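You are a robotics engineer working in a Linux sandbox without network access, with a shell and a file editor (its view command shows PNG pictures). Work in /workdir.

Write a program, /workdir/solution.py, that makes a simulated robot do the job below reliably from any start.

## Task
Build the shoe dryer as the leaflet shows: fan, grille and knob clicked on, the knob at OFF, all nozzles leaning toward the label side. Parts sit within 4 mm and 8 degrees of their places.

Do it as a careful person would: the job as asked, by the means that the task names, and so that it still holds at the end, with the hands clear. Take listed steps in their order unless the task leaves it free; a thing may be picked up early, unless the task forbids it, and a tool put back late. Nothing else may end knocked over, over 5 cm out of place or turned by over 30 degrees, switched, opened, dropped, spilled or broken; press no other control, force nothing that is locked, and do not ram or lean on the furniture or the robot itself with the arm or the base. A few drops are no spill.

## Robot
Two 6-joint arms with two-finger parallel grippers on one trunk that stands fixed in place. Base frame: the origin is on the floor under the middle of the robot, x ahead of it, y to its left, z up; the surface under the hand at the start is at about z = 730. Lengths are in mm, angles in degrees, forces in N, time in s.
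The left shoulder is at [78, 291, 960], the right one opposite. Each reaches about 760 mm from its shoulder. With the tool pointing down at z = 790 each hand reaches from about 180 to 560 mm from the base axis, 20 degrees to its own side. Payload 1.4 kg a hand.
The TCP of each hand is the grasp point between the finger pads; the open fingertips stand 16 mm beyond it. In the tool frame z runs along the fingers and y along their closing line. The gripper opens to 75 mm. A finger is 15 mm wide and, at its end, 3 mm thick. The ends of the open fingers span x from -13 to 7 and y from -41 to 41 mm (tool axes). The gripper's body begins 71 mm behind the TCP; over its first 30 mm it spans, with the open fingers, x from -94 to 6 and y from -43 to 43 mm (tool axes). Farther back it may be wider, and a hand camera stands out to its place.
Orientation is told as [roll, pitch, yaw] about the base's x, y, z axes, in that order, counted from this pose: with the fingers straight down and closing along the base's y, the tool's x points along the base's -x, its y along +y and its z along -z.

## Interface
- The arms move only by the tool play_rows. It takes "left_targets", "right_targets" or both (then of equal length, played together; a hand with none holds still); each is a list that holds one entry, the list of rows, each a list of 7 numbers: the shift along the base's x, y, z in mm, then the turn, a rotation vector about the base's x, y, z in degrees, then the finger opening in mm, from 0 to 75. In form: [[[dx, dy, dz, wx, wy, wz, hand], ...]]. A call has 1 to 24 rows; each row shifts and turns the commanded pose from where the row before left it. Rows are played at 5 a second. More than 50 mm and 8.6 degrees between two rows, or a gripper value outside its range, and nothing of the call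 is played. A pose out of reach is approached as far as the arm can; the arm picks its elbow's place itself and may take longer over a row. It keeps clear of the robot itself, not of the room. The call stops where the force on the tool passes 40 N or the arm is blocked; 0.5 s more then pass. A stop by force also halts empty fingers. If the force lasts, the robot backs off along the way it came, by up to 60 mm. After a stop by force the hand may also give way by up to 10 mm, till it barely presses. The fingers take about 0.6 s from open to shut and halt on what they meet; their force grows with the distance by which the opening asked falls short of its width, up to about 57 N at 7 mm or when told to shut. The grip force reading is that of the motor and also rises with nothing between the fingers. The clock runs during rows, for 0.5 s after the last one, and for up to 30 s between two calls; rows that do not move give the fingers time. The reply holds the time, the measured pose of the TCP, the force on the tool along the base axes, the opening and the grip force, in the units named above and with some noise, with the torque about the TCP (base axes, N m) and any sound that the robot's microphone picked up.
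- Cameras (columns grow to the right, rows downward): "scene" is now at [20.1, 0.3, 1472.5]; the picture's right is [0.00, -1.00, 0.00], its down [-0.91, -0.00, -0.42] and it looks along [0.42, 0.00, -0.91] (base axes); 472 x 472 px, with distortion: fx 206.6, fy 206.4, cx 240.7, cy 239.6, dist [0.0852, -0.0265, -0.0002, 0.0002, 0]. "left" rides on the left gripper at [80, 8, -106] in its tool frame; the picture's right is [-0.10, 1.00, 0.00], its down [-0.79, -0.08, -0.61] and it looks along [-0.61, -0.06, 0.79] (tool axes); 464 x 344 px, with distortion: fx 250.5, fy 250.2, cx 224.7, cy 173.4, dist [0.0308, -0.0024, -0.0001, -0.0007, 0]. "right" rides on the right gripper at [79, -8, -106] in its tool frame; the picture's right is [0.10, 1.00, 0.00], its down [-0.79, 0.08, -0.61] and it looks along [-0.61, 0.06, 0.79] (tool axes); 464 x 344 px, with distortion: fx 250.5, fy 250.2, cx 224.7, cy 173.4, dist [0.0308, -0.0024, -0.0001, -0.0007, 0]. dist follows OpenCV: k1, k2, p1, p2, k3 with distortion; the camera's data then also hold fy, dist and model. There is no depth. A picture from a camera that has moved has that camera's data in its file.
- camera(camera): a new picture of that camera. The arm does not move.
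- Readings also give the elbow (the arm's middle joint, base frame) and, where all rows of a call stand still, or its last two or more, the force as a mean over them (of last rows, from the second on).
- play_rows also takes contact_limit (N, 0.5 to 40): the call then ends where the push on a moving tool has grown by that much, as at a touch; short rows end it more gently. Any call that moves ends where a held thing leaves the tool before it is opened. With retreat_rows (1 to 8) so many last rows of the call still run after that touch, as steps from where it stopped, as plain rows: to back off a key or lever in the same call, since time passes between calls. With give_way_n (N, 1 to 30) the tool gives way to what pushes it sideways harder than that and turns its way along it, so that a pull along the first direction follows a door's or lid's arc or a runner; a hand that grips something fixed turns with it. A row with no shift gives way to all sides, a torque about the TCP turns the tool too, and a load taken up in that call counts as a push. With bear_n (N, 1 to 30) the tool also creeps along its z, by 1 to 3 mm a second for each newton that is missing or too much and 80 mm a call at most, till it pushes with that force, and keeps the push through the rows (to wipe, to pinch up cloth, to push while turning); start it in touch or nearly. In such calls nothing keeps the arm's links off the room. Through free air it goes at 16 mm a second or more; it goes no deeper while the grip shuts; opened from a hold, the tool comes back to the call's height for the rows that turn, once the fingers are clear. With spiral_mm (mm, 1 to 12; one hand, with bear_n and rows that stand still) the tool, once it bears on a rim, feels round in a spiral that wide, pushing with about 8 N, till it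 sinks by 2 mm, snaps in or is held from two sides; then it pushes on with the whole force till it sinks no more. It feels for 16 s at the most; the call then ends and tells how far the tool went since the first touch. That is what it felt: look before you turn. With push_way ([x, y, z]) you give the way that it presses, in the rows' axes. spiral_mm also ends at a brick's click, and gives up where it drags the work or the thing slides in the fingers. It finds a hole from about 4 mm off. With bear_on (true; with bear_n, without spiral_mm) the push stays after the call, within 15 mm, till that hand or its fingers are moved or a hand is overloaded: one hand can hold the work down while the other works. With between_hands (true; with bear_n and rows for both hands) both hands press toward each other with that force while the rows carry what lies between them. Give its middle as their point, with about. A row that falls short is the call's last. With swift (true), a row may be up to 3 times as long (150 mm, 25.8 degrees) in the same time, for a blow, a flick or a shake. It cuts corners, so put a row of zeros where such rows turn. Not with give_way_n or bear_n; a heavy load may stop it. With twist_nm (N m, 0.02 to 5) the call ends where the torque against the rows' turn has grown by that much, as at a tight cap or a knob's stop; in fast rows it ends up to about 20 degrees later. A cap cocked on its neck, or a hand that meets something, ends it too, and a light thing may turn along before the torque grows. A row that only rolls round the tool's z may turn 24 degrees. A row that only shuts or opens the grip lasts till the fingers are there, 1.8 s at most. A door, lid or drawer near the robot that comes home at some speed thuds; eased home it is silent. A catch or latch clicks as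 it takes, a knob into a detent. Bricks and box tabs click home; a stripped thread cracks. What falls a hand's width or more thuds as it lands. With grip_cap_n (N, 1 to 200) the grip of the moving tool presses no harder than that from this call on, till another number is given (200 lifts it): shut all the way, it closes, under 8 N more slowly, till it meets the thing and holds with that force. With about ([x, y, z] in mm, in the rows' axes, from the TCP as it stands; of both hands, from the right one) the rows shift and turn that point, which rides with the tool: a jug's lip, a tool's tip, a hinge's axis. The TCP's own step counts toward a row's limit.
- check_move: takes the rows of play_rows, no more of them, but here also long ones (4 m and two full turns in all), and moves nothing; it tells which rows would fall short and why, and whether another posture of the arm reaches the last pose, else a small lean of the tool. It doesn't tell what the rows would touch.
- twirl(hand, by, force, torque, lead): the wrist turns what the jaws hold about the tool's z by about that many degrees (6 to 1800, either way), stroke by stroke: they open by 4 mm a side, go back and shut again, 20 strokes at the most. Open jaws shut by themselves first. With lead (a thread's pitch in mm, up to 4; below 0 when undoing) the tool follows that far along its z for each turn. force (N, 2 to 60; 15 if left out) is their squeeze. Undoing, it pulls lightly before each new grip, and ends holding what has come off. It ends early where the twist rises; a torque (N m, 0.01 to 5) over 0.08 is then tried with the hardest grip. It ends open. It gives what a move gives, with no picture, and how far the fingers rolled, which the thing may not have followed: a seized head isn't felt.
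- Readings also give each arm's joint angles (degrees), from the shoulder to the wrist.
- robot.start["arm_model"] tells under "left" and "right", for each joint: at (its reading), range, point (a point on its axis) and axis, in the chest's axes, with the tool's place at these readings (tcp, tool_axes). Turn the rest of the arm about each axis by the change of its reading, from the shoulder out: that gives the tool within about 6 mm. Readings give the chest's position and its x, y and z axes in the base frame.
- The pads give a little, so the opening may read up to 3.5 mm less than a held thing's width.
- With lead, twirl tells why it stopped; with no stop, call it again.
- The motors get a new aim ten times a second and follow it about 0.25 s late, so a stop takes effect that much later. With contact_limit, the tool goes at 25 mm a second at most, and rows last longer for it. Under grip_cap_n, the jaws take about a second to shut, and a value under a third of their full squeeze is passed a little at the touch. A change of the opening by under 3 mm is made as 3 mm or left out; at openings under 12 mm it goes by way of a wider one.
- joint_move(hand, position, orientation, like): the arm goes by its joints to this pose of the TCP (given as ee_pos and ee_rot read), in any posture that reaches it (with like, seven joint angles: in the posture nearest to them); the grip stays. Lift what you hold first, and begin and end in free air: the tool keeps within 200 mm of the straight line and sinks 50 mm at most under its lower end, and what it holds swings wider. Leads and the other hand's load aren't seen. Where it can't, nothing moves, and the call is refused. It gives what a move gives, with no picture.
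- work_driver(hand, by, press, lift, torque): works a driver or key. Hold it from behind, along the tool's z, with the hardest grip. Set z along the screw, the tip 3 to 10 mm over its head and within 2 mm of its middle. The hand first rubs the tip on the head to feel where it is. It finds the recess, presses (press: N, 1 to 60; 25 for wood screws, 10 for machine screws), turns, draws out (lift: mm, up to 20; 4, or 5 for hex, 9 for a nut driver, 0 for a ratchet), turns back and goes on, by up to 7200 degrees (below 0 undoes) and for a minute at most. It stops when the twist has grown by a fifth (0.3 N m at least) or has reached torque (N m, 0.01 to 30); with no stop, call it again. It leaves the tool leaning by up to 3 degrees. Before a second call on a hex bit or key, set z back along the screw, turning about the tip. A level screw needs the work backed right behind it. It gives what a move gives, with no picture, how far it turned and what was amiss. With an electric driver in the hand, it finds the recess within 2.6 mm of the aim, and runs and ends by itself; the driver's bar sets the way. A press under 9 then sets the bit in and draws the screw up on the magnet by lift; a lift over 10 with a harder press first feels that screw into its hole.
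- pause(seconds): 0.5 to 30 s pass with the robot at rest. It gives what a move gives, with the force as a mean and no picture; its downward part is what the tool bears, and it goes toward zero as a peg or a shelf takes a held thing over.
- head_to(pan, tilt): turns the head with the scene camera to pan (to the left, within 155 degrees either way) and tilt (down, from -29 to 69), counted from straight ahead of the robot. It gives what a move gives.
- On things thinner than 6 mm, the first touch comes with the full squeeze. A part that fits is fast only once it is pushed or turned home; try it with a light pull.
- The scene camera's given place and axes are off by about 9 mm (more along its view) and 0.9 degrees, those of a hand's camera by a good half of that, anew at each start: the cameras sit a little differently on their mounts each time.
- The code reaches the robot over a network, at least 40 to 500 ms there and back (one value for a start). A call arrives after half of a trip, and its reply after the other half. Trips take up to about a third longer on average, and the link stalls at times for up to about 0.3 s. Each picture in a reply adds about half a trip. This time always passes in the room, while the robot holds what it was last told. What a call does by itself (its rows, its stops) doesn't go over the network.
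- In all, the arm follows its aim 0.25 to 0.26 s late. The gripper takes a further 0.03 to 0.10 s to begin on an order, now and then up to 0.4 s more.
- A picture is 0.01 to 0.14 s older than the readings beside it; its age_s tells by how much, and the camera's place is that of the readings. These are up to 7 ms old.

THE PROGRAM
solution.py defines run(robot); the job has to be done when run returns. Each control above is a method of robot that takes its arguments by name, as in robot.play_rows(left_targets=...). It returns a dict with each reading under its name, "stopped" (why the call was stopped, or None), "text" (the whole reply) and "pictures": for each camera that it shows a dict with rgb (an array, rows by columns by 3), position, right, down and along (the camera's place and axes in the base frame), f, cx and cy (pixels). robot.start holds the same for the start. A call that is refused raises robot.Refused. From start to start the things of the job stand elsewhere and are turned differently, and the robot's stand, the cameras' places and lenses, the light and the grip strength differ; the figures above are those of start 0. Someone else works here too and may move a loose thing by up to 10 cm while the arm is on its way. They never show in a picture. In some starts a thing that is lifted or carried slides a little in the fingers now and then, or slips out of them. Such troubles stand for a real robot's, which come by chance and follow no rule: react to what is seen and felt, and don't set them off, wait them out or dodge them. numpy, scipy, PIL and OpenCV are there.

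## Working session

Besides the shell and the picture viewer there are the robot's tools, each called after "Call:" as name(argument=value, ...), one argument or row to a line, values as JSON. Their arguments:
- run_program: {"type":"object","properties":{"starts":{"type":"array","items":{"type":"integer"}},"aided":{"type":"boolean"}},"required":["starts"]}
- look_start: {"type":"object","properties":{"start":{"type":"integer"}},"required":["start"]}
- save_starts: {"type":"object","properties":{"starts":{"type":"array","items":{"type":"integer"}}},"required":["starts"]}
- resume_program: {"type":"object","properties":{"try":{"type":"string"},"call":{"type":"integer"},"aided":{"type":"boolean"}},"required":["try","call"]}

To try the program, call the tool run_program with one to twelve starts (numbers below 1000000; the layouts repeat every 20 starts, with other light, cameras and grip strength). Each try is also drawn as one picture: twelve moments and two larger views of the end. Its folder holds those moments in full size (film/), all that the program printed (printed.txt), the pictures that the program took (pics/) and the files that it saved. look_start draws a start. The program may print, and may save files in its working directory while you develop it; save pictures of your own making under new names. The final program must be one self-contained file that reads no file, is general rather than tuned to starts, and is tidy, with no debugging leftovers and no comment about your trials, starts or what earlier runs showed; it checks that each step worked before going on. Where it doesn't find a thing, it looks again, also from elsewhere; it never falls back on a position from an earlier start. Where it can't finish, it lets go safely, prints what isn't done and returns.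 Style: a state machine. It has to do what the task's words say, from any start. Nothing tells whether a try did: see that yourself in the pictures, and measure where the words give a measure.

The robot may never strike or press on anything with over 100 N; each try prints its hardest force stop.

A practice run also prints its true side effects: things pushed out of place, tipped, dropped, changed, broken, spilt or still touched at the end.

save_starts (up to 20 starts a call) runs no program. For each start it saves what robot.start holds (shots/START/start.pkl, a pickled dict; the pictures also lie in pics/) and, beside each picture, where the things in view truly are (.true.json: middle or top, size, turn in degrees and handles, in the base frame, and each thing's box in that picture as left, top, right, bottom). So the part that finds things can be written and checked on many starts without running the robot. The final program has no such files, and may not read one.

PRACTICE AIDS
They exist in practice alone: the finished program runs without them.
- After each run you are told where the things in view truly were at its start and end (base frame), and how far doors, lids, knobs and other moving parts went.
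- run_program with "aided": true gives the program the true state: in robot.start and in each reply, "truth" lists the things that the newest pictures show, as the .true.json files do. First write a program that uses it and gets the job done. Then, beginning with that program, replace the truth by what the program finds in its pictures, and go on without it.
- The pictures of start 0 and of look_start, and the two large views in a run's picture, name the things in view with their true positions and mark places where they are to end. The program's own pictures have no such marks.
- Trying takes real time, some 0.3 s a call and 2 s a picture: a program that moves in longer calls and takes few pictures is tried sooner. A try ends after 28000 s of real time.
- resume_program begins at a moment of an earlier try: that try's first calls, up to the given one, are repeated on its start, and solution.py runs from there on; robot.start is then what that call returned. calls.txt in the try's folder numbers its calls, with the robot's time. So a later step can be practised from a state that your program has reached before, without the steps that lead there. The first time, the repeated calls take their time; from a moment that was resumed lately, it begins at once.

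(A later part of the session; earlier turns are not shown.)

```bash
cd /workdir && cat src/i_eyes.py
```

```text
# ---------------------------------------------------------------- looking


class Eyes:
    """Takes pictures, masks the robot in them, and keeps the calibration up to date from them."""

    def __init__(self, robot, world, arms, rng):
        self.robot, self.world, self.rig, self.arms, self.rng = robot, world, world.rig, arms, rng
        self.white = {}

    def shoot(self, camera):
        picture = Picture(camera, self.robot.camera(camera=camera)["pictures"][camera])
        picture.postures = {side: arm.joints for side, arm in self.arms.items() if side != camera}
        if camera in SIDE:
            picture.opening = self.arms[camera].width
            picture.joints = inverse(camera, picture.told @ inv(self.rig.told_mount[camera]))
        self.prepare(picture)
        return picture

    def prepare(self, picture):
        """Gives a picture its best known pose, its mask and its tones."""
        picture.T = self.rig.camera(picture)
        edges = [np.linspace(a, b, 40) for a, b in itertools.combinations(TRUNK.verts, 2)]
        blind = picture.cover(inv(picture.T), [np.vstack(edges)])
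        for side, q in picture.postures.items():
            hand = move(self.rig.tool(side, q), [(-30, y, z) for y in (-35, 35) for z in (-15, -70)] + [(-44, 0, -150), (70, 0, -112)])
            blind |= picture.cover_beads(*self.rig.links(side, q)) | picture.cover_beads(hand, np.full(len(hand), 60))
        if picture.camera in SIDE:
            blind |= picture.cover(inv(self.rig.mount[picture.camera]), gripper_pieces(picture.opening), grow=3)
        picture.blind = blind
        if picture.camera in self.white:
            picture.shade(self.white[picture.camera])

    def balance(self, picture):
        """Takes a camera's white from the top of the base."""
        top = box(np.arange(-110, 111, 10), np.arange(-60, 61, 10), [BASE_TOP])
        self.white[picture.camera] = picture.white_at(move(self.rig.place("base"), top))
        picture.shade(self.white[picture.camera])

    def screens(self, picture, skip=()):
        """The meshes that can hide things in a picture, posed in its camera."""
        back = inv(picture.T)
        found = [(FIXTURES[name].meshes[0], back @ self.rig.place(name)) for name in ("base", "board") if name not in skip]
        return found + [(part.kind.meshes[0], back @ part.T) for part in self.world.parts
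                        if part.T is not None and part not in skip]

    def learn(self, picture, names=("base", "board"), more=()):
        """Updates the calibration from the fixtures in a picture; tells for each whether it fitted."""
        self.rig.drift(picture)
        results = {}
        for name in names:
            results[name] = self.rig.observe(picture, name, [*self.screens(picture, [name]), *more], self.rng)
            picture.T = self.rig.camera(picture)
            self.world.carry_fitted()
            if results[name] is not None: picture.notes = getattr(picture, 'notes', []) + [(results[name], *self.rig.note)]  # DEV
        return results

    def fit_loose(self, kind, T, pictures, skip=()):
        """Fits a loose part near T to the nearest pictures that show it; returns how well, and its pose."""
        views, shares = [], []
        for picture in sorted(pictures, key=lambda picture: norm(picture.T[:3, 3] - T[:3, 3])):
            screens = self.screens(picture, skip)
            shown, share = coverage(picture, kind, T, screens)
            if shown > 0.45 and len(views) < 5:
                views.append((picture, inv(picture.T), screens, 0.8))
                shares.append(share)
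        if not views:
            return 0.0, T
        fit = Fit(views, kind.meshes, T, spread_in_room(T, kind.centre, 6, 6, 4, 10, 10, 12))
        rest, askew = kind.nearest_rest(fit.T)
        rest = self.world.grounded(kind, rest)
        if askew < 12 and abs(rest[2, 3] - fit.T[2, 3]) < 6:
            flat = Fit(views, kind.meshes, rest, spread_in_room(rest, kind.centre, 3, 3, 0.8, 0.5, 0.5, 6), (3, 2, 2))
            fit = flat if flat.quality > fit.quality - 0.05 else fit
        share = np.mean([coverage(picture, kind, fit.T, screens)[1] for picture, _, screens, _ in views])
        floating = abs(self.world.grounded(kind, fit.T)[2, 3] - fit.T[2, 3])
        return fit.quality * ramp(share, 0.35, 0.75) * ramp(floating, 22, 5) * ramp(fit.count, 0, 60), fit.T

    def refit(self, picture, part, *doubt):
        """Fits a part anew where it should be, within shifts and turns along the room's axes; tells whether it is there."""
        kind, screens, back = part.kind, self.screens(picture, [part]), inv(picture.T)
        doubt, views = spread_in_room(part.T, kind.centre, *doubt), [(picture, back, screens, 0.01)]
        fit = Fit(views, kind.meshes, part.T, doubt)
        if fit.quality < 0.65:
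            start = picture.T @ search_pose(picture, kind.meshes, back @ part.T, 3 * doubt, self.rng)
            fit = max(fit, Fit(views, kind.meshes, start, 3 * doubt, prior=part.T), key=lambda fit: fit.quality)
        there = fit.quality > 0.4 and coverage(picture, kind, fit.T, screens)[1] > 0.55
        print('    refit', kind.name, there, fit.count, round(fit.quality, 2), step_between(part.T, fit.T).round(1), round(fit.matches[0][2], 2), file=LOG)  # DEV
        show(picture, [(kind.meshes, back @ fit.T)], kind.name)  # DEV
        if there:
            part.T = with_line(fit.T, [picture])[0] if kind is KNOB else fit.T
        return there

    def see_hold(self, arm, *doubt):
        """Fits the held part anew in a picture of its hand; returns that picture, or None if nothing fits.

        The base's dark holes are masked, and a pose far from the last one must be clearly the better one.
        """
        picture, hold = self.shoot(arm.side), arm.held
        kind, back, masked = hold.part.kind, inv(self.rig.mount[arm.side]), copy.copy(picture)
        own = picture.cover(back @ hold.T, [hull.verts for hull in kind.hulls], grow=4)
        masked.blind = picture.blind | (picture.cover(inv(picture.T) @ self.rig.place("base"), HOLES, grow=2) > own)
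        views, pads = [(masked, back, (), 0.01)], move(inv(hold.T), (0, 0, 9))
        fit = Fit(views, kind.meshes, hold.T, spread_in_room(hold.T, pads, *doubt))
        log = [round(float(fit.merit(kind.colour)) / max(fit.count, 1), 2)]  # DEV
        for slide, turn, enough in ((4, 10, 0.8), (9, 40, 0.45)):
            if fit.merit(kind.colour) < enough * fit.count:
                wide = spread_in_room(hold.T, pads, slide, 0.4, slide, 3, turn, 3)
                for start in (hold.T, inv(back) @ search_pose(masked, kind.meshes, back @ hold.T, wide, self.rng)):
                    other = Fit(views, kind.meshes, start, wide, prior=hold.T)
                    log.append(round(float(other.merit(kind.colour)) / max(fit.count, 1), 2))  # DEV
                    if other.merit(kind.colour) > fit.merit(kind.colour) + 0.17 * max(fit.count, other.count):
                        fit = other
        print('    hold', fit.count, round(fit.quality, 2), log, step_between(hold.T, fit.T).round(1), round(fit.matches[0][2], 2), file=LOG)  # DEV
        if fit.merit(kind.colour) <= 0:
            show(picture, [(kind.meshes, back @ fit.T)], 'not held')  # DEV
            return None
        hold.T = fit.T
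        if kind is KNOB:
            hold.T = inv(picture.T @ back) @ with_line(picture.T @ back @ fit.T, [picture])[0]
        return picture

    def miss_parts(self, picture):
        """Loses the loose parts that a picture should show and does not."""
        for part in self.world.parts:
            if part.T is not None and part.fitted is None:
                shown, share = coverage(picture, part.kind, part.T, self.screens(picture, [part]))
                if shown > 0.6 and share < 0.3:
                    print('  gone', part.kind.name, picture.camera, round(shown, 2), round(share, 2))  # DEV
                    part.lose()

    def orient_knob(self, knob, pictures):
        """Finds which end of the knob bears the line, and where it points; an unseen line is on the lower end."""
        ends = sorted((knob.T, knob.T @ pose(rx(180), KNOB.height * UP)), key=lambda T: -T[2, 2])
        for looked_at in (None, *(end for end in ends if end[2, 2] > -0.5)):
            for side in sorted(SIDE, key=lambda side: -SIDE[side] * knob.centre[1]) if looked_at is not None else ():
                self.arms[OTHER[side]].park()
                if self.arms[side].go_view(knob.centre, (200, 400), lambda _, cameras: norm(cameras[:, :3, 3] - knob.centre) / 10
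                                           + angle_between(cameras[:, :3, 3] - knob.centre, looked_at[:3, 2]), (25, 88), [knob, "board"]):
                    pictures = [*pictures, self.shoot(side)]
                    self.learn(pictures[-1])
                    break
            T, contrast = max((with_line(end, pictures) for end in ends), key=lambda reading: reading[1])
            if contrast > LINE_CONTRAST:
                knob.T = T
                return
        knob.T = ends[1]

    def find_base(self, picture):
        """Finds the base anew in a picture of the scene camera, unless it turns out to be where it was."""
        state, doubt = self.rig.state.copy(), self.rig.doubt.copy()
        self.rig.put("base", search_base(picture, self.rig.level))
        self.world.carry_fitted()
        if not self.learn(picture, ["base"])["base"]:
            self.rig.state, self.rig.doubt = state, doubt
            self.world.carry_fitted()

    def scan(self, targets, wanted=3):
        """Near pictures that show each target from several directions."""
        pictures, ways = [], [[] for _ in targets]

        def novelty(i, eyes):
            return np.min([*(angle_between(eyes - targets[i], way) for way in ways[i]), np.full(len(eyes), 50)], 0)

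        def cost(postures, cameras):
            eyes, points = cameras[:, :3, 3], move(inv(cameras), targets)
            x, y = points[..., 0] / points[..., 2], points[..., 1] / points[..., 2]
            worth = ((abs(x) < 0.65) & (abs(y + 0.28) < 0.25) & (points[..., 2] > 0)) * ramp(norm(points), 430, 230)
            gain = sum(worth[:, i] * novelty(i, eyes) * (1 + (i == index)) for i in range(len(targets)) if len(ways[i]) < wanted)
            return 0.05 * norm(postures - arm.joints) - gain

        for index in np.argsort(-targets[:, 1]):
            sides = sorted(SIDE, key=lambda side: -SIDE[side] * targets[index, 1])
            for _ in range(wanted):
                for arm in map(self.arms.get, sides if len(ways[index]) < wanted else ()):
                    self.arms[OTHER[arm.side]].park()
                    if arm.go_view(targets[index], (200, 420), cost, (38, 88), ["board"]):
                        picture = self.shoot(arm.side)
                        self.learn(picture)
                        self.miss_parts(picture)
                        pictures.append(picture)
                        eye = picture.T[:3, 3]
                        shown = picture.sees(picture.project(targets), 22) & (norm(targets - eye) < 400)
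                        for i in np.flatnonzero(shown & ~behind_base(self.rig, eye, targets)):
                            ways[i] += [eye - targets[i]] * int(novelty(i, eye[None])[0] > 18)
                        break
        return pictures

    def find_fixtures(self):
        """Finds the base, the board and the leaflet in a new picture of the scene camera."""
        picture = self.shoot("scene")
        middle = plan_points(self.rig.level + BASE_TOP)[40:150:2, 100:280:2].reshape(-1, 3)
        uv = picture.project(middle)
        colours = picture.sample(picture.image, uv[None])[0][picture.sees(uv)]
        picture.shade(np.median(colours[np.argsort(colours.min(1))[-len(colours) // 20:]], 0))
        self.rig.put("base", search_base(picture, self.rig.level))
        self.balance(picture)
        self.rig.put("board", search_board(picture, self.rig.level))
        self.rig.put("leaflet", search_leaflet(picture, self.rig.level))
        results = self.learn(picture, ("board", "base", "leaflet"))
        self.world.table = search_table(picture, self.rig.level, self.rig.place("board"))
        return picture, results

    def survey(self, side):
        """Pictures of the base and of this arm's half of the table, from postures that differ widely."""
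        arm, pictures = self.arms[side], []
        base, board = self.rig.place("base")[:3, 3], self.rig.place("board")[:3, 3]
        spots = [(-110, 60), (-90, 260), (-60, 440), (130, 420), (170, 200), (20, 250)]
        targets = [base + BASE_TOP * UP] * 3 + [board + [x, y * SIDE[side], 25] for x, y in spots]

        def cost(postures, cameras):
            novelty = [norm((postures - picture.joints) * [1, 1, 1, 1, 1, 0.6]) for picture in pictures]
            return norm(cameras[:, :3, 3] - target) / 6 + 0.1 * abs(postures[:, 5]) - np.min([*novelty, np.full(len(cameras), 55)], 0)

        for target in targets:
            if not arm.go_view(target, (220, 460), cost, (40, 88), skip=["base", "board"]):
                continue
            picture = self.shoot(side)
            if not pictures:
                self.balance(picture)
                if not self.rig.fit_mount(side, [picture], self.rng):
                    continue
                self.prepare(picture)
            self.learn(picture)
            pictures.append(picture)
        return pictures

    def review(self, pictures):
        """Goes through the survey's pictures once more, now that the estimates are close."""
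        for picture in pictures:
            self.rig.last_joints = {side: np.full(6, 1e3) for side in SIDE}
            self.prepare(picture)
            self.learn(picture, ("board", "base", "leaflet") if picture.camera == "scene" else ("base", "board"))
```

```bash
cd /workdir && cat src/l_job.py; cat src/i_find.py
```

```text
# ---------------------------------------------------------------- the state machine

State = enum.Enum("State", "CALIBRATE FIND CHOOSE PICK CARRY PUT_DOWN INSERT CHECK RECOVER INSPECT FINISH DONE")


class Job:
    """Each state is a method of the same name that returns the next state; a setback leads to RECOVER."""

    SETBACKS_PER_SEAT = 9
    SETBACKS_IN_ALL = 40
    SETBACKS_IN_ALL = int(open('/workdir/dev/setbacks.txt').read())  # DEV

    def __init__(self, robot):
        self.rng = np.random.default_rng(0)
        self.rig = Rig(robot.start)
        self.world = World(self.rig)
        self.arms = {side: Arm(robot, self.world, side, self.rng) for side in SIDE}
        self.eyes = Eyes(robot, self.world, self.arms, self.rng)
        self.hands = Hands(self.world, self.arms, self.eyes)
        self.refused = robot.Refused
        self.steps = leaflet_steps()
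        self.seats = [seat for step in self.steps for seat in step]
        self.world.parts = [Part(kind) for kind in KINDS for seat in self.seats if seat.kind is kind]
        self.state, self.setbacks, self.calibrated, self.searches = State.CALIBRATE, 0, False, 0
        self.seat = self.part = self.leg = None
        self.pictures, self.shunned = [], []

    def run(self):
        while self.state is not State.DONE:
            note(self)  # DEV
            try:
                self.state = getattr(self, self.state.name.lower())()
            except (Setback, self.refused) as setback:
                print(f"{self.state.name}: {setback}")
                self.setbacks += 1
                over = self.setbacks > self.SETBACKS_IN_ALL or self.state is State.FINISH
                self.state = State.DONE if self.state is State.FINISH else State.FINISH if over else State.RECOVER
        for seat in self.seats:
            if seat.part is None:
                print(f"Not done: a {seat.kind.name} is not fitted.")

    @property
    def busy_arm(self):
        return next((arm for arm in self.arms.values() if arm.held), None)

    def lost_parts(self):
        return [part for part in self.world.parts if part.T is None and not (self.busy_arm and self.busy_arm.held.part is part)]

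    def park(self):
        for arm in self.arms.values():
            arm.park()

    def overview(self):
        """With both arms out of the way, sees whether the base and the loose parts are where they were."""
        self.park()
        picture = self.eyes.shoot("scene")
        if self.eyes.learn(picture)["base"] is False:
            print('  base lost', picture.notes)  # DEV
            self.eyes.find_base(picture)
        self.eyes.miss_parts(picture)
        return picture

    def calibrate(self):
        self.park()
        picture, found = self.eyes.find_fixtures()
        if not (found["base"] and found["board"]):
            self.eyes.robot.head_to(pan=float(self.rng.uniform(-15, 15)), tilt=float(self.rng.uniform(55, 68)))
            raise Setback("the base and the board are not seen")
        self.pictures = []
        for side, arm in self.arms.items():
            arm.set_opening(FULL_OPENING)
            pictures = self.eyes.survey(side)
            arm.park()
            if len(pictures) < 4:
                raise Setback(f"the {side} camera is not calibrated")
            self.pictures += pictures
        self.eyes.review([*self.pictures, picture])
        self.calibrated = True
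        return State.FIND

    def find(self):
        """Looks from near at everything that could be a lost part; the hands keep high meanwhile."""
        self.world.unknown_below = self.rig.level + 150
        self.searches += 1
        rough = Search(self.eyes, [*self.pictures, self.overview()])
        for arm in self.arms.values():
            arm.set_opening(FULL_OPENING)
        lost = self.lost_parts()
        targets = [part.last_seen for part in lost if part.last_seen is not None]
        for colour in Search.COLOURS:
            count = sum(part.kind.colour == colour for part in lost)
            targets += list(rough.spots(colour, 55, count + min(count, 2)))
        if self.searches > 1:
            targets += list(self.rng.permutation(move(self.rig.place("board"), box((-400, -220, 220, 400), (-90, 80, 220), [20])))[:6])
        print('  targets', np.round(targets).astype(int).tolist(), file=LOG)  # DEV
        self.pictures = self.eyes.scan(np.reshape(targets, (-1, 3)))
        search = Search(self.eyes, [*self.pictures, self.overview()])
        dump(self, search.pictures)  # DEV
        for part in self.lost_parts():
            search.locate(part)
            part.last_seen = None
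            if part.kind is KNOB and part.T is not None:
                self.eyes.orient_knob(part, self.pictures)
        self.pictures = []
        if self.lost_parts() and self.searches < 3:
            return State.FIND
        self.world.unknown_below, self.searches = 0, 0
        return State.CHOOSE

    def choose(self):
        """Chooses the next seat of the leaflet's present step, a part for it, and a grip."""
        self.leg = None
        self.overview()
        seats = next(([seat for seat in step if seat.part is None] for step in self.steps if not all(seat.part for seat in step)), [])
        if any(part.last_seen is not None for part in self.lost_parts()):
            raise Setback("a part is no longer where it was")
        if not seats:
            return State.INSPECT
        base, options = self.rig.place("base"), []
        for seat in seats:
            loose = [part for part in self.world.parts if part.kind is seat.kind and part.T is not None and part.fitted is None]
            alike = [other for other in seats if other.kind is seat.kind]
            loose.sort(key=lambda part: part.centre[1])
            alike.sort(key=lambda other: (base @ other.T)[1, 3])
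            crossed = [len(loose) > 1 and rank != alike.index(seat) for rank in range(len(loose))]
            options += [(seat.setbacks // 3 + cross - (base @ seat.T)[0, 3] / 1000, seat, part) for part, cross in zip(loose, crossed)]
        for _, seat, part in sorted(options, key=lambda option: option[0]):
            if seat.setbacks < self.SETBACKS_PER_SEAT:
                route = Route(self.world, part, base @ seat.T, seat.depth, shunned=self.shunned)
                if route.leg:
                    print('  ', seat.kind.name, round(float(route.leg.cost), 1), route.chain)  # DEV
                    self.seat, self.part, self.leg = seat, part, route.leg
                    return State.PICK
        if self.lost_parts() and self.setbacks < self.SETBACKS_IN_ALL:
            self.setbacks += 12
            return State.FIND
        return State.FINISH

    def pick(self):
        self.hands.pick(self.part, self.leg)
        return State.CARRY

    def carry(self):
        """Decides, for the grip as it really is, whether the part goes home or is first put down."""
        arm, seat = self.busy_arm, self.seat
        route = Route(self.world, self.part, self.rig.place("base") @ seat.T, seat.depth, arm.held, self.shunned)
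        if route.leg is None or seat.setbacks >= self.SETBACKS_PER_SEAT:
            return State.FINISH
        self.leg = route.leg
        return State.INSERT if self.leg.final else State.PUT_DOWN

    def put_down(self):
        self.seat.setbacks += 1
        self.hands.put_down(self.busy_arm, self.leg.target)
        return State.CHOOSE

    def insert(self):
        self.hands.insert(self.busy_arm, self.seat, self.leg.target)
        return State.CHECK

    def check(self):
        """Sees whether the part has stayed in its seat."""
        part, seat = self.part, self.seat
        picture = self.eyes.shoot(self.leg.side)
        self.eyes.learn(picture, ["base"])
        there = self.eyes.refit(picture, part, 1, 1, 2, 2, 2, 2)
        if not there and seat.kind is not FAN:
            part.lose()
            raise Setback(f"the {part.kind.name} has not stayed in its seat")
        if not self.accept(seat, part):
            raise Setback(f"the {part.kind.name} does not sit right")
        self.shunned = []
        return State.CHOOSE

    def accept(self, seat, part):
        """Counts a part as fitted if its pose is near enough to its seat."""
        seen = inv(self.rig.place("base")) @ part.T
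        ideal = part.kind.spun_like(part.kind.nearest_twin(seat.T, seen), seen)
        shift, turn = norm(move(seen, part.kind.centre) - move(ideal, part.kind.centre)), norm(step_between(ideal, seen)[3:])
        print('   seated', part.kind.name, (move(seen, part.kind.centre) - move(ideal, part.kind.centre)).round(1), step_between(ideal, seen)[3:].round(1))  # DEV
        seat.part, part.fitted = (part, ideal) if shift < 3.8 and turn < 6 else (None, None)
        self.world.carry_fitted()
        return seat.part is not None

    def recover(self):
        if not self.calibrated:
            return State.CALIBRATE
        if self.leg:
            self.seat.setbacks += 1
            self.shunned.append((self.leg.side, (self.leg.target if self.busy_arm else self.leg.source) @ self.leg.grip))
        if self.busy_arm:
            self.hands.check_hold(self.busy_arm, 2, 0.4, 2, 2, 6, 2)
            return State.CARRY
        self.leg = None
        if any(part.last_seen is not None for part in self.lost_parts()):
            return State.FIND
        return State.CHOOSE

    def inspect(self):
        return State.FINISH

    def finish(self):
        if self.busy_arm:
            self.hands.abandon(self.busy_arm)
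        self.park()
        return State.DONE


def run(robot):
    robot = Counted(robot)  # DEV
    if resumed(robot): return  # DEV
    Job(robot).run()
# ---------------------------------------------------------------- finding parts

LINE_CONTRAST = 0.3


def behind_base(rig, eye, points):
    """Which points the base hides from an eye."""
    back = inv(rig.place("base"))
    eye, rays = move(back, eye), move(back, points) - move(back, eye)
    crossings = (np.array([(-139, -84, 0), (139, 84, BASE_TOP - 1)]) - eye)[:, None] / np.where(abs(rays) < 1e-6, 1e-6, rays)
    return np.maximum(crossings.min(0).max(-1), 0) < np.minimum(crossings.max(0).min(-1), 1)


def coverage(picture, kind, T, screens):
    """How many points of a part a picture could show, and the share of them that has its colour."""
    points = move(inv(picture.T) @ T, kind.skin)
    uv = picture.pixel(points)
    shown = picture.sees(uv) & (points[:, 2] > 20)
    for mesh, place in screens:
        back = inv(place)
        shown[shown] = ~mesh.hides(back[:3, 3], move(back, points[shown]))
    return shown.mean(), picture.sample(picture.tones[kind.colour], uv[None])[0][shown].sum() / max(shown.sum(), 1)


def with_line(T, pictures):
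    """A knob's pose turned so that its y axis lies along the white line on its top, and that line's contrast."""
    turns, excess, weights = np.arange(-180, 180, 2), 0.0, 0.0
    rays = move(T, np.linspace((0, 3.5, KNOB.height), (0, 10, KNOB.height), 9) @ rz(-turns))
    for picture in pictures:
        eye, uv = move(inv(T), picture.T[:3, 3]) - KNOB.height * UP, picture.project(rays)
        shown = picture.sees(uv)
        if angle_between(eye, UP) < 74 and shown.mean() > 0.7:
            light, weight = picture.sample(picture.bright, uv), eye[2] / norm(eye) ** 3
            excess = excess + weight * ((light - np.median(light)) * shown).mean(1) / (np.median(light) + 0.1)
            weights += weight
    contrast = np.max(excess) / weights if weights else 0.0
    if contrast < LINE_CONTRAST:
        return T, contrast
    peak = np.maximum(excess - excess.max() / 2, 0) * (abs((turns - turns[excess.argmax()] + 180) % 360 - 180) < 40)
    print('    line', round(contrast, 2), heading(peak @ rz(turns)[:, :2, 0]).round(1), file=LOG)  # DEV
    return T @ pose(rz(heading(peak @ rz(turns)[:, :2, 0]))), contrast


class Search:
    """Finds loose parts in calibrated pictures: votes of their colour in space propose poses, edges decide."""

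    CELL = 5.0
    LOW = np.array([160.0, -660.0, TABLE_LEVEL - 3])
    SHAPE = (132, 264, 31)
    COLOURS = ("dark", "orange", "blue")

    def __init__(self, eyes, pictures):
        self.eyes, self.world, self.rng, self.pictures = eyes, eyes.world, eyes.rng, pictures
        cells = self.LOW + self.CELL * np.indices(self.SHAPE).reshape(3, -1).T
        self.cells = cells[(cells[:, 2] > self.world.ground(cells) - 3) & (self.world.table.distance(cells) < 10)]
        hits, misses = np.zeros((len(self.cells), 3)), np.zeros(len(self.cells))
        for picture in sorted(pictures, key=lambda picture: picture.camera != "scene"):
            shown, tones, plain = self._tones(picture)
            hits[shown] += tones * np.where(plain[:, None], 1, (0.15, 0.7, 0.7))
            misses[shown] += 1 - tones.max(1)
            alive = misses < 2.8
            self.cells, hits, misses = self.cells[alive], hits[alive], misses[alive]
        self.index = tuple(np.round((self.cells - self.LOW) / self.CELL).astype(int).T)
        self.low = abs(self.cells[:, 2] - self.world.ground(self.cells) - 10) < 2.6
        self.votes = np.zeros((3, *self.SHAPE), np.float32)
        self.votes[(slice(None), *self.index)] = hits.T / (hits.max(1) + 2.5 * misses + 0.3)
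        for _, T, hull in self.world.solids(["board", "base"]):
            self._clear(T, hull)

    def _tones(self, picture):
        """The cells that a picture shows, their tones there, and whether the ground behind them is plain."""
        rig, back = self.world.rig, inv(picture.T)
        known = [move(part.T, hull.verts) for part in self.world.parts if part.T is not None for hull in part.kind.hulls]
        points = move(back, self.cells)
        shown = np.flatnonzero((points[:, 2] > 40) & (abs(points[:, :2]).max(1) < 1.3 * points[:, 2]))
        uv = picture.pixel(points[shown])
        inside = picture.sees(uv)
        shown, (u, v) = shown[inside], np.round(uv[inside]).astype(int).T
        free = (picture.cover(back, known)[v, u] == 0) & ~behind_base(rig, picture.T[:3, 3], self.cells[shown])
        shown, u, v = shown[free], u[free], v[free]
        base = back @ rig.place("base")
        busy = picture.cover(base, [FIXTURES["base"].hulls[0].verts], 2) > picture.cover(base, [rounded(135, 80, 20, BASE_TOP)])
        busy |= (picture.cover(base, HOLES) | picture.cover(back @ rig.place("leaflet"), [LEAFLET_CORNERS.reshape(-1, 3)])) > 0
        plain = ~busy[v, u] & (self.world.table.distance(picture.on_level(np.c_[u, v], rig.level) + UP) < -4)
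        return shown, np.dstack([picture.tones[colour] for colour in self.COLOURS])[v, u], plain

    def _clear(self, T, hull):
        corners = move(T, hull.verts)
        near = np.flatnonzero(((self.cells > corners.min(0) - 5) & (self.cells < corners.max(0) + 5)).all(1))
        near = near[hull.distance(move(inv(T), self.cells[near])) < 4]
        self.votes[(slice(None), *(index[near] for index in self.index))] = 0

    def _scores(self, kind, poses, count=None):
        volume = self.votes[self.COLOURS.index(kind.colour)]
        places = (np.moveaxis((move(poses, points[:count]) - self.LOW) / self.CELL, -1, 0) for points in (kind.skin, kind.halo))
        skin, halo = (ndimage.map_coordinates(volume, at, order=1, mode="nearest") for at in places)
        return skin.mean(-1) - 0.9 * halo.mean(-1)

    def _refine(self, kind, T):
        """The best pose on the ground near T, tilted only where that pays."""
        best = np.zeros((1, 6))
        for scale in (1, 0.7, 0.45, 0.25):
            tilting = self.rng.random((200, 1)) < 0.4
            noise = self.rng.normal(size=(200, 6)) * scale * np.where(tilting, (4, 4, 0, 14, 14, 8), (5, 5, 0, 0, 0, 14))
            steps = np.vstack([best, best[self.rng.integers(len(best), size=200)] + noise])
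            poses = self.world.grounded(kind, stepped(T @ pose(p=kind.centre), steps) @ pose(p=-kind.centre))
            scores = self._scores(kind, poses) - 0.03 * np.tanh(norm(steps[:, 3:5]) / 6)
            order = np.argsort(-scores)
            best = steps[order[:8]]
        return scores[order[0]], poses[order[0]]

    def spots(self, colour, gap, count):
        """Places just over the ground where a colour has more votes than all around, the clearest first."""
        volume = self.votes[self.COLOURS.index(colour)]
        contrast = ndimage.uniform_filter(volume, (3, 3, 1)) - ndimage.uniform_filter(volume, (19, 19, 1))
        contrast = contrast[self.index] * self.low
        spots, found = self.cells[contrast > 0.25][np.argsort(-contrast[contrast > 0.25])], []
        while len(spots) and len(found) < count:
            found.append(spots[0])
            spots = spots[norm(spots - spots[0]) > gap]
        return np.reshape(found, (-1, 3))

    def proposals(self, kind):
        """For place after place, the likeliest first, the poses that a part may have there."""
        spots = self.spots(kind.colour, 6, 400)
        spots[:, 2] = self.world.ground(spots)
        spins = [SPINS[:1 if len(kind.alike) > 4 and abs(rest[2, 2]) > 0.99 else None] @ rest for rest in kind.rests]
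        poses = (pose(p=spots)[:, None] @ np.concatenate(spins)).reshape(-1, 4, 4)
        scores, centres = self._scores(kind, poses, 28), move(poses, [kind.centre])[:, 0]
        while len(poses) and scores.max() > 0.2:
            near = norm(centres - centres[scores.argmax()]) < 12 + kind.radius / 2
            local = self.world.grounded(kind, poses[near])
            merits, found = self._scores(kind, local), []
            for wanted in [*np.unique(np.round(local[:, 2, :3], 2), axis=0), None, None]:
                choice = merits if wanted is None else np.where(norm(local[:, 2, :3] - wanted) < 0.1, merits, -9)
                if choice.max() > -9:
                    T = local[choice.argmax()]
                    found.append(self._refine(kind, T))
                    merits[kind.same(local, T, 99, 50)] = -9
            found.sort(key=lambda entry: -entry[0])
            yield [T for i, (score, T) in enumerate(found)
                   if score > max(found[0][0] - 0.2, 0.2) and not any(kind.same(U, T, 6, 15) for _, U in found[:i])]
            poses, scores, centres = poses[~near], scores[~near], centres[~near]

    def locate(self, part):
        """Gives a part the best pose that the pictures bear out, if there is one."""
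        kind, results = part.kind, [(0, None)]
        for poses in itertools.islice(self.proposals(kind), 4):
            results += [self.eyes.fit_loose(kind, T, self.pictures) for T in poses]
            quality, T = max(results, key=lambda result: result[0])
            if quality > 0.7:
                break
        quality, T = max(results, key=lambda result: result[0])
        print('   ', kind.name, [round(float(r[0]), 2) for r in results[1:]], None if T is None else move(T, kind.centre).round(), file=LOG)  # DEV
        if quality > 0.52:
            part.T = T
            for hull in kind.hulls:
                self._clear(T, hull)
```

```bash
cd /workdir && cat src/d_vision.py; cat src/f_parts.py
```

```text
# ---------------------------------------------------------------- pictures and shape fitting


def ramp(value, low, high):
    return np.clip((value - low) / (high - low), 0, 1)


class Picture:
    """One camera picture with its lens model, its pose T and the pixels that the robot covers."""

    def __init__(self, camera, data, opening=None):
        self.camera, self.opening = camera, opening
        self.raw = np.asarray(data["rgb"])[..., :3]
        self.image = cv2.GaussianBlur(self.raw.astype(np.float32), (0, 0), 0.7)
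        self.height, self.width = self.raw.shape[:2]
        self.focal = np.array([data["f"], data.get("fy", data["f"])], float)
        self.middle = np.array([data["cx"], data["cy"]], float)
        self.lens = np.array(data.get("dist", np.zeros(5)), float)
        u, _, v = np.linalg.svd(np.c_[data["right"], data["down"], data["along"]])
        self.told = self.T = pose(u @ v, data["position"])
        self.blind = np.zeros((self.height, self.width), np.uint8)
        self.tones, self.bright, self.joints = {}, None, None

    def pixel(self, points):
        """Projects points given in the camera's frame."""
        flat = points[..., :2] / np.maximum(points[..., 2:], 1.0)
        x, y = flat[..., 0], flat[..., 1]
        k1, k2, p1, p2 = self.lens[:4]
        r = np.minimum(x * x + y * y, 2.6)
        gain = 1 + k1 * r + k2 * r * r
        bent = np.stack([x * gain + 2 * p1 * x * y + p2 * (r + 2 * x * x),
                         y * gain + p1 * (r + 2 * y * y) + 2 * p2 * x * y], -1)
        return bent * self.focal + self.middle

    def project(self, points):
        return self.pixel(move(inv(self.T), points))

    def on_level(self, uv, z):
        """Where the rays through pixels meet the level plane at height z."""
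        uv = np.asarray(uv, float)
        ray = np.concatenate([(uv - self.middle) / self.focal, np.ones(uv.shape[:-1] + (1,))], -1) * 100
        for _ in range(6):
            ray[..., :2] += (uv - self.pixel(ray)) / self.focal * 90
        ray = ray @ self.T[:3, :3].T
        return self.T[:3, 3] + ray * ((z - self.T[2, 3]) / np.minimum(ray[..., 2:], -1.0))

    @staticmethod
    def sample(image, uv):
        return cv2.remap(image, uv.astype(np.float32), None, cv2.INTER_LINEAR, borderMode=cv2.BORDER_REPLICATE)

    def sees(self, uv, border=2):
        inside = ((uv > border) & (uv < [self.width - 1 - border, self.height - 1 - border])).all(-1)
        index = np.round(uv * inside[..., None]).astype(int)
        return inside & (self.blind[index[..., 1], index[..., 0]] == 0)

    def cover(self, T, pieces, grow=0):
        """Mask of convex pieces whose frame has the pose T in the camera."""
        mask = np.zeros_like(self.blind)
        for piece in pieces:
            points = move(T, piece)
            points = points[points[:, 2] > 5]
            if len(points) > 2:
                uv = np.clip(self.pixel(points), -4000, 4000)
                cv2.fillConvexPoly(mask, cv2.convexHull(np.round(uv * 8).astype(np.int32)), 1, shift=3)
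        return cv2.dilate(mask, np.ones((2 * grow + 1,) * 2, np.uint8)) if grow else mask

    def cover_beads(self, centres, radii):
        """Mask of spheres in the room."""
        mask, centres = np.zeros_like(self.blind), move(inv(self.T), centres)
        for centre, radius in zip(centres, radii):
            if centre[2] > radius / 2 and norm(centre[:2]) < 1.7 * centre[2] + 2 * radius:
                rim = unit(oval(1, 1, 0, count=12) @ turn_onto(UP, centre).T) * radius + centre
                mask |= self.cover(np.eye(4), [rim])
        return mask

    def white_at(self, points):
        """The colour of the brighter pixels among those that show these points."""
        uv = self.project(points)
        colours = self.sample(self.image, uv[None])[0][self.sees(uv)]
        return np.median(colours[colours[:, 1] >= np.percentile(colours[:, 1], 60)], 0)

    def shade(self, white):
        """Works out how much each pixel is like each colour of the job."""
        light = np.log((self.image + 4) / (white + 4)).astype(np.float32)
        red, blue = light[..., 0] - light[..., 1], light[..., 2] - light[..., 1]
        bright, warm = np.exp(light[..., 1]), red - blue
        tint = warm * ramp(bright, 0.02, 0.33)
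        neutral, orange = ramp(tint, 0.25, 0.08) * ramp(tint, -0.55, -0.3), ramp(red, 0.36, 0.56)
        self.bright = bright
        self.tones = {"white": neutral * ramp(bright, 0.45, 0.75), "dark": neutral * ramp(bright, 0.95, 0.65),
                      "orange": orange, "blue": ramp(warm, -0.3, -0.7),
                      "wood": ramp(-blue - red, -0.02, 0.1) * ramp(warm, 0.2, 0.35) * (1 - orange)}

    def find_edges(self, uv, normals, rim, reach, colour):
        """Offset along each normal to the likeliest edge, and that edge's strength."""
        offsets = np.arange(-np.ceil(reach) - 2, np.ceil(reach) + 2.1, 0.5)
        line = uv[:, None] + normals[:, None] * offsets[:, None]
        along = (normals[:, ::-1] * [1, -1])[:, None]
        colours = sum(self.sample(self.image, line + k * along) for k in (-1, 0, 1)) / 3
        slope = norm(colours[:, 2:] - colours[:, :-2])
        before, here, after = slope[:, 2:-4], slope[:, 3:-3], slope[:, 4:-2]
        offsets = offsets[4:-4]
        score = (here >= before) & (here > after) & self.sees(line[:, 4:-4])
        score = score * np.sqrt(here) * np.exp(-0.5 * (offsets / (0.6 * reach)) ** 2)
        fitting = np.ones_like(score)
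        if colour in self.tones:
            tone = self.sample(self.tones[colour], line)
            fitting = np.where(rim[:, None], ramp(tone[:, :-8] - tone[:, 8:], -0.1, 0.3), 1)
        rows, best = np.arange(len(uv)), (score * fitting).argmax(1)
        before, here, after = before[rows, best], here[rows, best], after[rows, best]
        offset = offsets[best] + 0.25 * (before - after) / np.minimum(before - 2 * here + after, -1e-3)
        return offset, here * fitting[rows, best] * (score[rows, best] > 0)


class Match:
    """The edges of meshes, posed at T in a picture's camera, paired with edges of the picture."""

    def __init__(self, picture, meshes, T, reach, others=(), select=None, spacing=3.0):
        self.picture = picture
        eye, rows = inv(T)[:3, 3], []
        for mesh in meshes:
            points, normals, rim = mesh.outline(eye, spacing / picture.focal[0])
            in_camera = move(T, points)
            uv = picture.pixel(in_camera)
            use = picture.sees(uv) & (in_camera[:, 2] > 20) & ((points[:, 2] <= mesh.vague[0]) | (points[:, 2] >= mesh.vague[1]))
            if select is not None:
                use &= select(points, rim)
            for other, place in [*others, *((m, T) for m in meshes if m is not mesh)]:
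                back = inv(place)
                use[use] = ~other.hides(back[:3, 3], move(back, in_camera[use]))
            self.last = mesh.last[0][use], mesh.last[1][use]  # DEV
            if use.any():
                uv, rim = uv[use], rim[use]
                across = unit(picture.pixel(move(T, points[use] + 0.3 * normals[use])) - uv)
                offset, strength = picture.find_edges(uv, across, rim, reach, mesh.colour)
                rows.append(np.c_[points[use], across, uv + across * offset[:, None], ramp(strength, 3, 13), rim])
        table = np.vstack(rows) if rows else np.zeros((0, 9))
        self.points, self.across, self.found = table[:, :3], table[:, 3:5], table[:, 5:7]
        self.weight, self.rim = table[:, 7], table[:, 8] > 0

    def miss(self, T, swell=0.0):
        """Pixels by which the edges lie beyond the picture's, with the silhouette swollen by so many."""
        return dot(self.across, self.picture.pixel(move(T, self.points)) - self.found) + swell * self.rim

    def slopes(self, T):
        """How each miss changes with a small twist of the meshes' frame."""
        points = move(T, self.points)
        pull = self.across * self.picture.focal / points[:, 2:]
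        pull = np.c_[pull, -dot(pull, points[:, :2]) / points[:, 2]] @ T[:3, :3]
        return np.c_[pull, np.radians(np.cross(self.points, pull))]

    def hits(self, T, swell=0.0):
        """How well each silhouette point lies on an edge of the picture."""
        return (ramp(self.weight, 0, 0.3) * (abs(self.miss(T, swell)) < 1))[self.rim]

    def tones(self, T, colour):
        """How much of a colour there is just inside each silhouette point."""
        inside = self.picture.pixel(move(T, self.points[self.rim])) - 2.5 * self.across[self.rim]
        return self.picture.sample(self.picture.tones[colour], inside[None])[0] if len(inside) else np.zeros(0)


class Fit:
    """Refines the pose of meshes against the edges of one or more views.

    A view is (picture, pose of the outer frame in its camera, other meshes posed in that camera,
    slack), where slack is how far that camera's place may be off. Blur may also swell or shrink
    each silhouette a little. The doubt is a covariance of twists of the meshes' own frame about
    the prior pose.
    """

    SWELL = 0.4

    def __init__(self, views, meshes, start, doubt, reaches=(6, 4, 3, 2, 2), prior=None, select=None):
        self.T, prior = start, start if prior is None else prior
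        stiffness = np.linalg.inv(doubt)
        slips = np.zeros((len(views), 4))
        for reach in reaches:
            matches = [Match(picture, meshes, shifted(frame @ self.T, slip[:3]), reach, others, select)
                       for (picture, frame, others, _), slip in zip(views, slips)]
            for sharpen in (3, 5, 8):
                self._improve(views, matches, slips, max(0.4, reach / sharpen), prior, stiffness)
        self.matches = [(match, shifted(view[1] @ self.T, slip[:3]), slip[3]) for view, match, slip in zip(views, matches, slips)]
        self.hits = np.concatenate([match.hits(T, swell) for match, T, swell in self.matches])
        self.count, self.quality = len(self.hits), self.hits.sum() / max(len(self.hits), 1)
        self.doubt = np.linalg.inv(self.information + stiffness)

    def merit(self, colour):
        """Silhouette points that lie on an edge, less those that neither do nor have the colour."""
        tones = np.concatenate([match.tones(T, colour) for match, T, _ in self.matches])
        return np.sum(self.hits - 1.5 * (1 - self.hits) * (1 - tones))

    def _improve(self, views, matches, slips, sigma, prior, stiffness):
        self.information, gradient, couplings = np.zeros((6, 6)), np.zeros(6), []
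        for (_, frame, _, slack), match, slip in zip(views, matches, slips):
            T, tight = shifted(frame @ self.T, slip[:3]), np.array([slack, slack, slack, self.SWELL]) ** -2
            miss, slopes = match.miss(T, slip[3]), match.slopes(T)
            weight = match.weight / (1 + (miss / sigma) ** 2) ** 1.5 / (2 * sigma) ** 2
            slopes = np.c_[slopes, slopes[:, :3] @ T[:3, :3].T, match.rim]
            H, g = slopes.T @ (slopes * weight[:, None]), slopes.T @ (weight * miss)
            give = np.linalg.inv(H[6:, 6:] + np.diag(tight))
            own = give @ (g[6:] + slip * tight)
            self.information += H[:6, :6] - H[:6, 6:] @ give @ H[6:, :6]
            gradient += g[:6] - H[:6, 6:] @ own
            couplings.append((own, give @ H[6:, :6]))
        step = -np.linalg.solve(self.information + stiffness, gradient + stiffness @ untwist(inv(prior) @ self.T))
        self.T = self.T @ twist(step)
        for slip, (own, coupling) in zip(slips, couplings):
            slip -= own + coupling @ step


def spread(*sigmas):
    return np.diag(np.array(sigmas, float) ** 2)


def spread_about(point, *sigmas):
    """Covariance of twists whose turns go about a point."""
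    lever = np.eye(6)
    lever[:3, 3:] = np.radians(np.cross(point, np.eye(3)).T)
    return lever @ spread(*sigmas) @ lever.T


def spread_in_room(T, point, *sigmas):
    """Covariance of twists of a frame at T, from shifts and turns about a point along the outer axes."""
    turn, lever = np.kron(np.eye(2), T[:3, :3].T), np.eye(6)
    lever[:3, 3:] = np.radians(np.cross(point, np.eye(3)).T)
    return lever @ turn @ spread(*sigmas) @ turn.T @ lever.T


def outline_scores(picture, meshes, T, poses, blur=2.5):
    """For poses near T: how steeply each mesh's colour falls off across its silhouette."""
    scores = []
    for mesh in meshes:
        points, normals, rim = mesh.outline(inv(T)[:3, 3], 7 / picture.focal[0])
        use = rim & (move(T, points)[:, 2] > 20)
        points, normals = points[use], normals[use]
        if len(points):
            across = unit(picture.pixel(move(T, points + 0.3 * normals)) - picture.pixel(move(T, points)))
            tone = cv2.GaussianBlur(picture.tones[mesh.colour], (0, 0), blur)
            slope = np.dstack([cv2.Sobel(tone, cv2.CV_32F, 1, 0), cv2.Sobel(tone, cv2.CV_32F, 0, 1)]) * blur / 8
            slope[picture.blind > 0] = 0
            found = cv2.remap(slope, picture.pixel(move(poses, points)).astype(np.float32), None, cv2.INTER_LINEAR)
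            scores.append(np.tanh(-dot(found, across) / 0.12).sum(1))
    return sum(scores, np.zeros(len(poses)))


def search_pose(picture, meshes, T, doubt, rng, rounds=3, count=1500):
    """The pose about T, within the doubt, whose silhouette suits the picture best."""
    best, scale = np.zeros((1, 6)), 1.0
    for _ in range(rounds):
        noise = rng.multivariate_normal(np.zeros(6), doubt, count, method="eigh")
        tries = np.vstack([best, best[rng.integers(len(best), size=count)] + scale * noise])
        scores = outline_scores(picture, meshes, T, T @ twist(tries), 1.5 + 2.5 * scale)
        best, scale = tries[np.argsort(-scores)[:12]], scale * 0.4
    return T @ twist(best[0])
# ---------------------------------------------------------------- the parts
# A part's frame lies in the middle of its underside, with z up as when it is fitted.

PICK_GAP = 18.0
RELEASE_GAP = 6.0
SPINS = pose(rz(np.arange(0, 360, 15)))


def grip_family(centre, pad, width, headings, leans, cost=0.0):
    """Grips, each as tool pose, width and cost, that put a point between the pads on a centre.

    At heading 0 the fingers close along the part's y; the lean turns the tool about that line.
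    """
    return [(pose(rz(turn) @ ry(-lean) @ TOOL_DOWN, centre) @ pose(p=-np.array(pad)), width, cost + (lean / 60) ** 2)
            for turn in headings for lean in leans]


def thinned(points, gap):
    """Indices of a subset of the points that leaves none farther than gap from it."""
    chosen, apart = [0], norm(points - points[0])
    while apart.max() > gap:
        chosen.append(apart.argmax())
        apart = np.minimum(apart, norm(points - points[chosen[-1]]))
    return np.array(chosen)


class Kind:
    """A sort of part: its looks, its solid shape, the poses that look alike, and how to grip it."""

    def __init__(self, name, mesh, stacks, twins, grips, squeeze=200, marked=False):
        self.name, self.colour, self.meshes, self.squeeze = name, mesh.colour, [mesh], squeeze
        self.twins = self.alike = twins
        self.hulls = [Hull(np.vstack(rings)) for rings in stacks]
        self.verts = np.vstack([hull.verts for hull in self.hulls])
        self.centre, self.radius, self.height = mesh.centre, mesh.radius, self.verts[:, 2].max()
        cells = box(*(np.arange(low - 9, high + 10, 2) for low, high in zip(self.verts.min(0), self.verts.max(0))))
        depth = self.distance(cells)
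        self.mass_centre = cells[depth < 0].mean(0)
        skin, halo = cells[(depth < -1) & (depth > -3)], cells[(depth > 5) & (depth < 8)]
        self.skin, self.halo = skin[thinned(skin, self.radius / 6)], halo[thinned(halo, 2 + self.radius / 5)]
        self.corners = self.verts[thinned(self.verts, 2.5)]
        self.rests = self._rests()
        tools, widths, costs = map(np.array, zip(*grips))
        free = self._clear_of_gripper(tools, widths + PICK_GAP, 1.5) & self._clear_of_gripper(tools, widths, -2.5)
        self.grips, self.widths, self.grip_costs = tools[free], widths[free], costs[free]
        if marked:
            self.grips = (twins[:, None] @ self.grips).reshape(-1, 4, 4)
            self.widths, self.grip_costs = np.tile([self.widths, self.grip_costs], len(twins))
            self.twins = twins[:1]

    def distance(self, points):
        return np.min([hull.distance(points) for hull in self.hulls], 0)

    def _clear_of_gripper(self, tools, openings, gap):
        spheres = gripper_spheres(openings)
        return np.array([(self.distance(move(T, s[:, :3])) - s[:, 3]).min() > gap for T, s in zip(tools, spheres)])

    def _rests(self):
        """Poses in which the part stays put on level ground at z = 0, with its mass over the origin."""
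        faces = ConvexHull(self.verts - self.mass_centre).equations
        downs = [-UP]
        for face in faces[np.argsort(-faces[:, 3])]:
            lowest = (faces[faces[:, :3] @ face[:3] > 0.94, 3] < face[3] + 0.01).all()
            if lowest and (self.twins[:, :3, :3] @ face[:3] @ np.transpose(downs)).max() < 0.85:
                downs.append(unit(face[:3] * (abs(face[:3]) > 0.09)))
        turns = np.array([turn_onto(down, -UP) for down in downs])
        rests = pose(turns, -turns @ self.mass_centre)
        return shifted(rests, -move(rests, self.verts)[..., 2].min(1)[:, None] * UP)

    def nearest_rest(self, T):
        """The pose near T in which the part would rest on level ground, and the angle to it."""
        downs = (self.rests[:, None] @ inv(self.alike))[..., 2, :3].reshape(-1, 3) @ T[:3, :3].T
        nearest = downs[downs[:, 2].argmax()]
        R = turn_onto(nearest, UP) @ T[:3, :3]
        return pose(R, move(T, self.centre) - R @ self.centre), angle_between(nearest, UP)

    def same(self, poses, T, shift, turn):
        """Which poses look like T, within a shift and a turn."""
        traces = np.einsum("...ij,nij->...n", poses[..., :3, :3], (T @ self.alike)[:, :3, :3]).max(-1)
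        apart = norm(poses[..., :3, :3] @ self.centre + poses[..., :3, 3] - move(T, self.centre))
        return (apart < shift) & (traces > 1 + 2 * np.cos(np.radians(turn)))

    def nearest_twin(self, T, like):
        """Of the poses that count as T, the one turned most like another."""
        twins = T @ self.twins
        return twins[np.einsum("nij,ij->n", twins[:, :3, :3], like[:3, :3]).argmax()]

    def spun_like(self, T, like, always=False):
        """A round part's pose, spun about its axis to be most like another; a marked part only on demand."""
        if len(self.alike if always else self.twins) < len(SPINS):
            return T
        R = T[:3, :3].T @ like[:3, :3]
        return T @ pose(rz(np.degrees(np.arctan2(R[1, 0] - R[0, 1], R[0, 0] + R[1, 1]))))


def with_flips(twins, height):
    return np.concatenate([twins, twins @ pose(rx(180), height * UP)])


def drum(radius, low, high):
    return [oval(radius, radius, z, count=24) for z in (low, high)]


def tube_kind(name, a, b, height):
    profile = [(2.35, 0), (1.8, 0), (0, 2.3), (0, height - 2.3), (1.8, height), (2.35, height), (2.35, 0)]
    mesh = Mesh("dark", loft([oval(a - inset, b - inset, z) for inset, z in profile]))
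    grips = [grip for z in np.arange(height - 16, 38, -17) for turn, width, cost in ((0, 2 * b, 0), (90, 2 * a, 0.2))
             for grip in grip_family((0, 0, z), (-1, 0, 8), width, [turn], range(-90, 91, 10), cost)]
    return Kind(name, mesh, [[oval(a, b, 0), oval(a, b, height)]], with_flips(pose(rz([0, 180])), height), grips)


def nozzle_kind(name, spigot, sections):
    """Sections, from the shoulder to the mouth, are ovals given as y, z, the two half axes and the tilt."""
    rows = CubicSpline(np.arange(len(sections)), sections)(np.linspace(0, len(sections) - 1, 16))
    rings = [oval(spigot[0] - inset, spigot[1] - inset, z, count=28) for inset, z in ((1.85, 0), (0, 3.4), (0, SPIGOT))]
    rings += [oval(a, b, 0, count=28) @ rx(tilt).T + [0, y, z] for y, z, a, b, tilt in rows]
    grips = [grip for (y, z, a, _, _), cost in zip(rows[[2, 5, 7, 8]], (0, 0.2, 1.2, 3))
             for grip in grip_family((0, y, z), (-1, 0, 8), 2 * a, (90, 270), range(-120, 121, 10), cost)]
    y, z, _, b, _ = rows[2]
    grips += grip_family((0, y, z - 1), (0, 0, 9), 2 * b, (0, 180), range(-110, 111, 10), 1.0)
    stacks = [rings[0:3], rings[3:9], rings[8:13], rings[12:]]
    return Kind(name, Mesh("orange", solid(rings)), stacks, np.eye(4)[None], grips)


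SPIGOT = 14.0
LEANS = range(-60, 71, 10)
FAN = Kind("fan", Mesh("dark", turned([(0, 0), (18.8, 0), (18.8, 2), (18, 2.1), (18, 15), (5.9, 15), (5.9, 28.9), (0, 28.9)]),
                       vague=(1, 17)),
           [drum(18.8, 0, 15.5), drum(5.9, 15.5, 28.9)], SPINS,
           grip_family((0, 0, 25), (0.5, 0, 10.5), 11.8, [0], range(-60, 71, 5)))
FILTER = Kind("filter", Mesh("blue", turned([(0, 0), (21.4, 0), (22.4, 2.5), (22.4, 12.5), (21.4, 15), (0, 15)])),
              [drum(22.4, 0, 15)], with_flips(SPINS, 15), grip_family((0, 0, 12.5), (0.5, 0, 11), 44.8, [0], LEANS), squeeze=8)
GRILLE = Kind("grille", Mesh("dark", turned([(0, 17), (26, 17), (26, 0), (28.6, 0), (28.6, 19), (0, 19)])),
              [drum(28.6, 0, 19)], SPINS, grip_family((0, 0, 12), (0, 0, 9), 57, [0], LEANS))
KNOB = Kind("knob", Mesh("dark", turned([(0, 0), (13.3, 0), (13.3, 11), (12.9, 16.9), (0, 16.9)])),
            [drum(13.3, 0, 16.9)], SPINS, grip_family((0, 0, 12), (0.5, 0, 10), 26.6, [0], LEANS), marked=True)
SHORT_TUBE = tube_kind("short tube", 17.0, 13.45, 75)
LONG_TUBE = tube_kind("long tube", 21.9, 16.9, 130)
SMALL_NOZZLE = nozzle_kind("small nozzle", (13.3, 9.85), [
    (0, SPIGOT, 17.0, 13.5, 0), (-0.25, 25.95, 17.08, 13.45, 12.3), (-4.17, 36.35, 16.64, 11.38, 16.1),
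    (-13.9, 46.73, 15.97, 9.23, 37.0), (-23.5, 54.2, 14.07, 6.63, 50.8), (-32.06, 59.92, 8.3, 2.79, 55.6)])
LARGE_NOZZLE = nozzle_kind("large nozzle", (18.3, 13.35), [
    (0, SPIGOT, 22.03, 17.03, 0), (-1.27, 30.7, 21.97, 16.27, 12.8), (-8.33, 43.96, 21.38, 13.58, 20.7),
    (-20.64, 56.49, 20.68, 11.18, 43.4), (-34.36, 67.32, 18.53, 8.48, 49.2), (-48.0, 76.91, 10.88, 3.43, 55.1)])
KINDS = (LONG_TUBE, SHORT_TUBE, GRILLE, FAN, KNOB, LARGE_NOZZLE, SMALL_NOZZLE, FILTER)


class Seat:
    """Where a part belongs, as a pose in the base's frame.

    From its depth over that pose the part is hemmed in; at the catch it meets a rim if it is off the line.
    """

    def __init__(self, kind, place, height, depth, catch=None, under=None):
        self.kind, self.T, self.under = kind, pose(p=(*place, height)), under
        self.depth, self.catch = depth, catch or depth
        self.clicks = kind in (FAN, KNOB, GRILLE)
        self.part, self.setbacks = None, 0


def leaflet_steps():
    """The seats, grouped into the leaflet's steps."""
    fan = Seat(FAN, WELL, 29.5, WELL_RIM - 29.5, 10)
    pad = Seat(FILTER, WELL, BASE_TOP, 4.8, under=fan)
    caps = [Seat(KNOB, KNOB_SHAFT, BASE_TOP, 10), Seat(GRILLE, WELL, BASE_TOP, 15.5, 4.8, pad)]
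    short, long = ([Seat(kind, place, BASE_TOP - SOCKET_DEPTH, SOCKET_DEPTH) for place in places]
                   for kind, places in ((SHORT_TUBE, SMALL_SOCKETS), (LONG_TUBE, LARGE_SOCKETS)))
    small, large = ([Seat(kind, tube.T[:2, 3], tube.T[2, 3] + tube.kind.height - SPIGOT, SPIGOT, under=tube) for tube in tubes]
                    for kind, tubes in ((SMALL_NOZZLE, short), (LARGE_NOZZLE, long)))
    return [[fan], [pad], caps, long + short, small, large]


class Part:
    """One part; its pose T is None while it is held or lost. Once fitted, it has a pose in the base's frame."""

    def __init__(self, kind):
        self.kind, self.T, self.fitted, self.last_seen = kind, None, None, None

    @property
    def centre(self):
        return move(self.T, self.kind.centre)

    def lose(self):
        self.last_seen, self.T, self.fitted = self.centre, None, None


class Hold:
    """A part in a hand, with its pose T in the tool's frame."""

    def __init__(self, side, part, T, width):
        self.side, self.part, self.T, self.width = side, part, T, width

    def spheres(self):
        return np.c_[move(self.T, self.part.kind.skin), np.full(len(self.part.kind.skin), 4.0)]
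```

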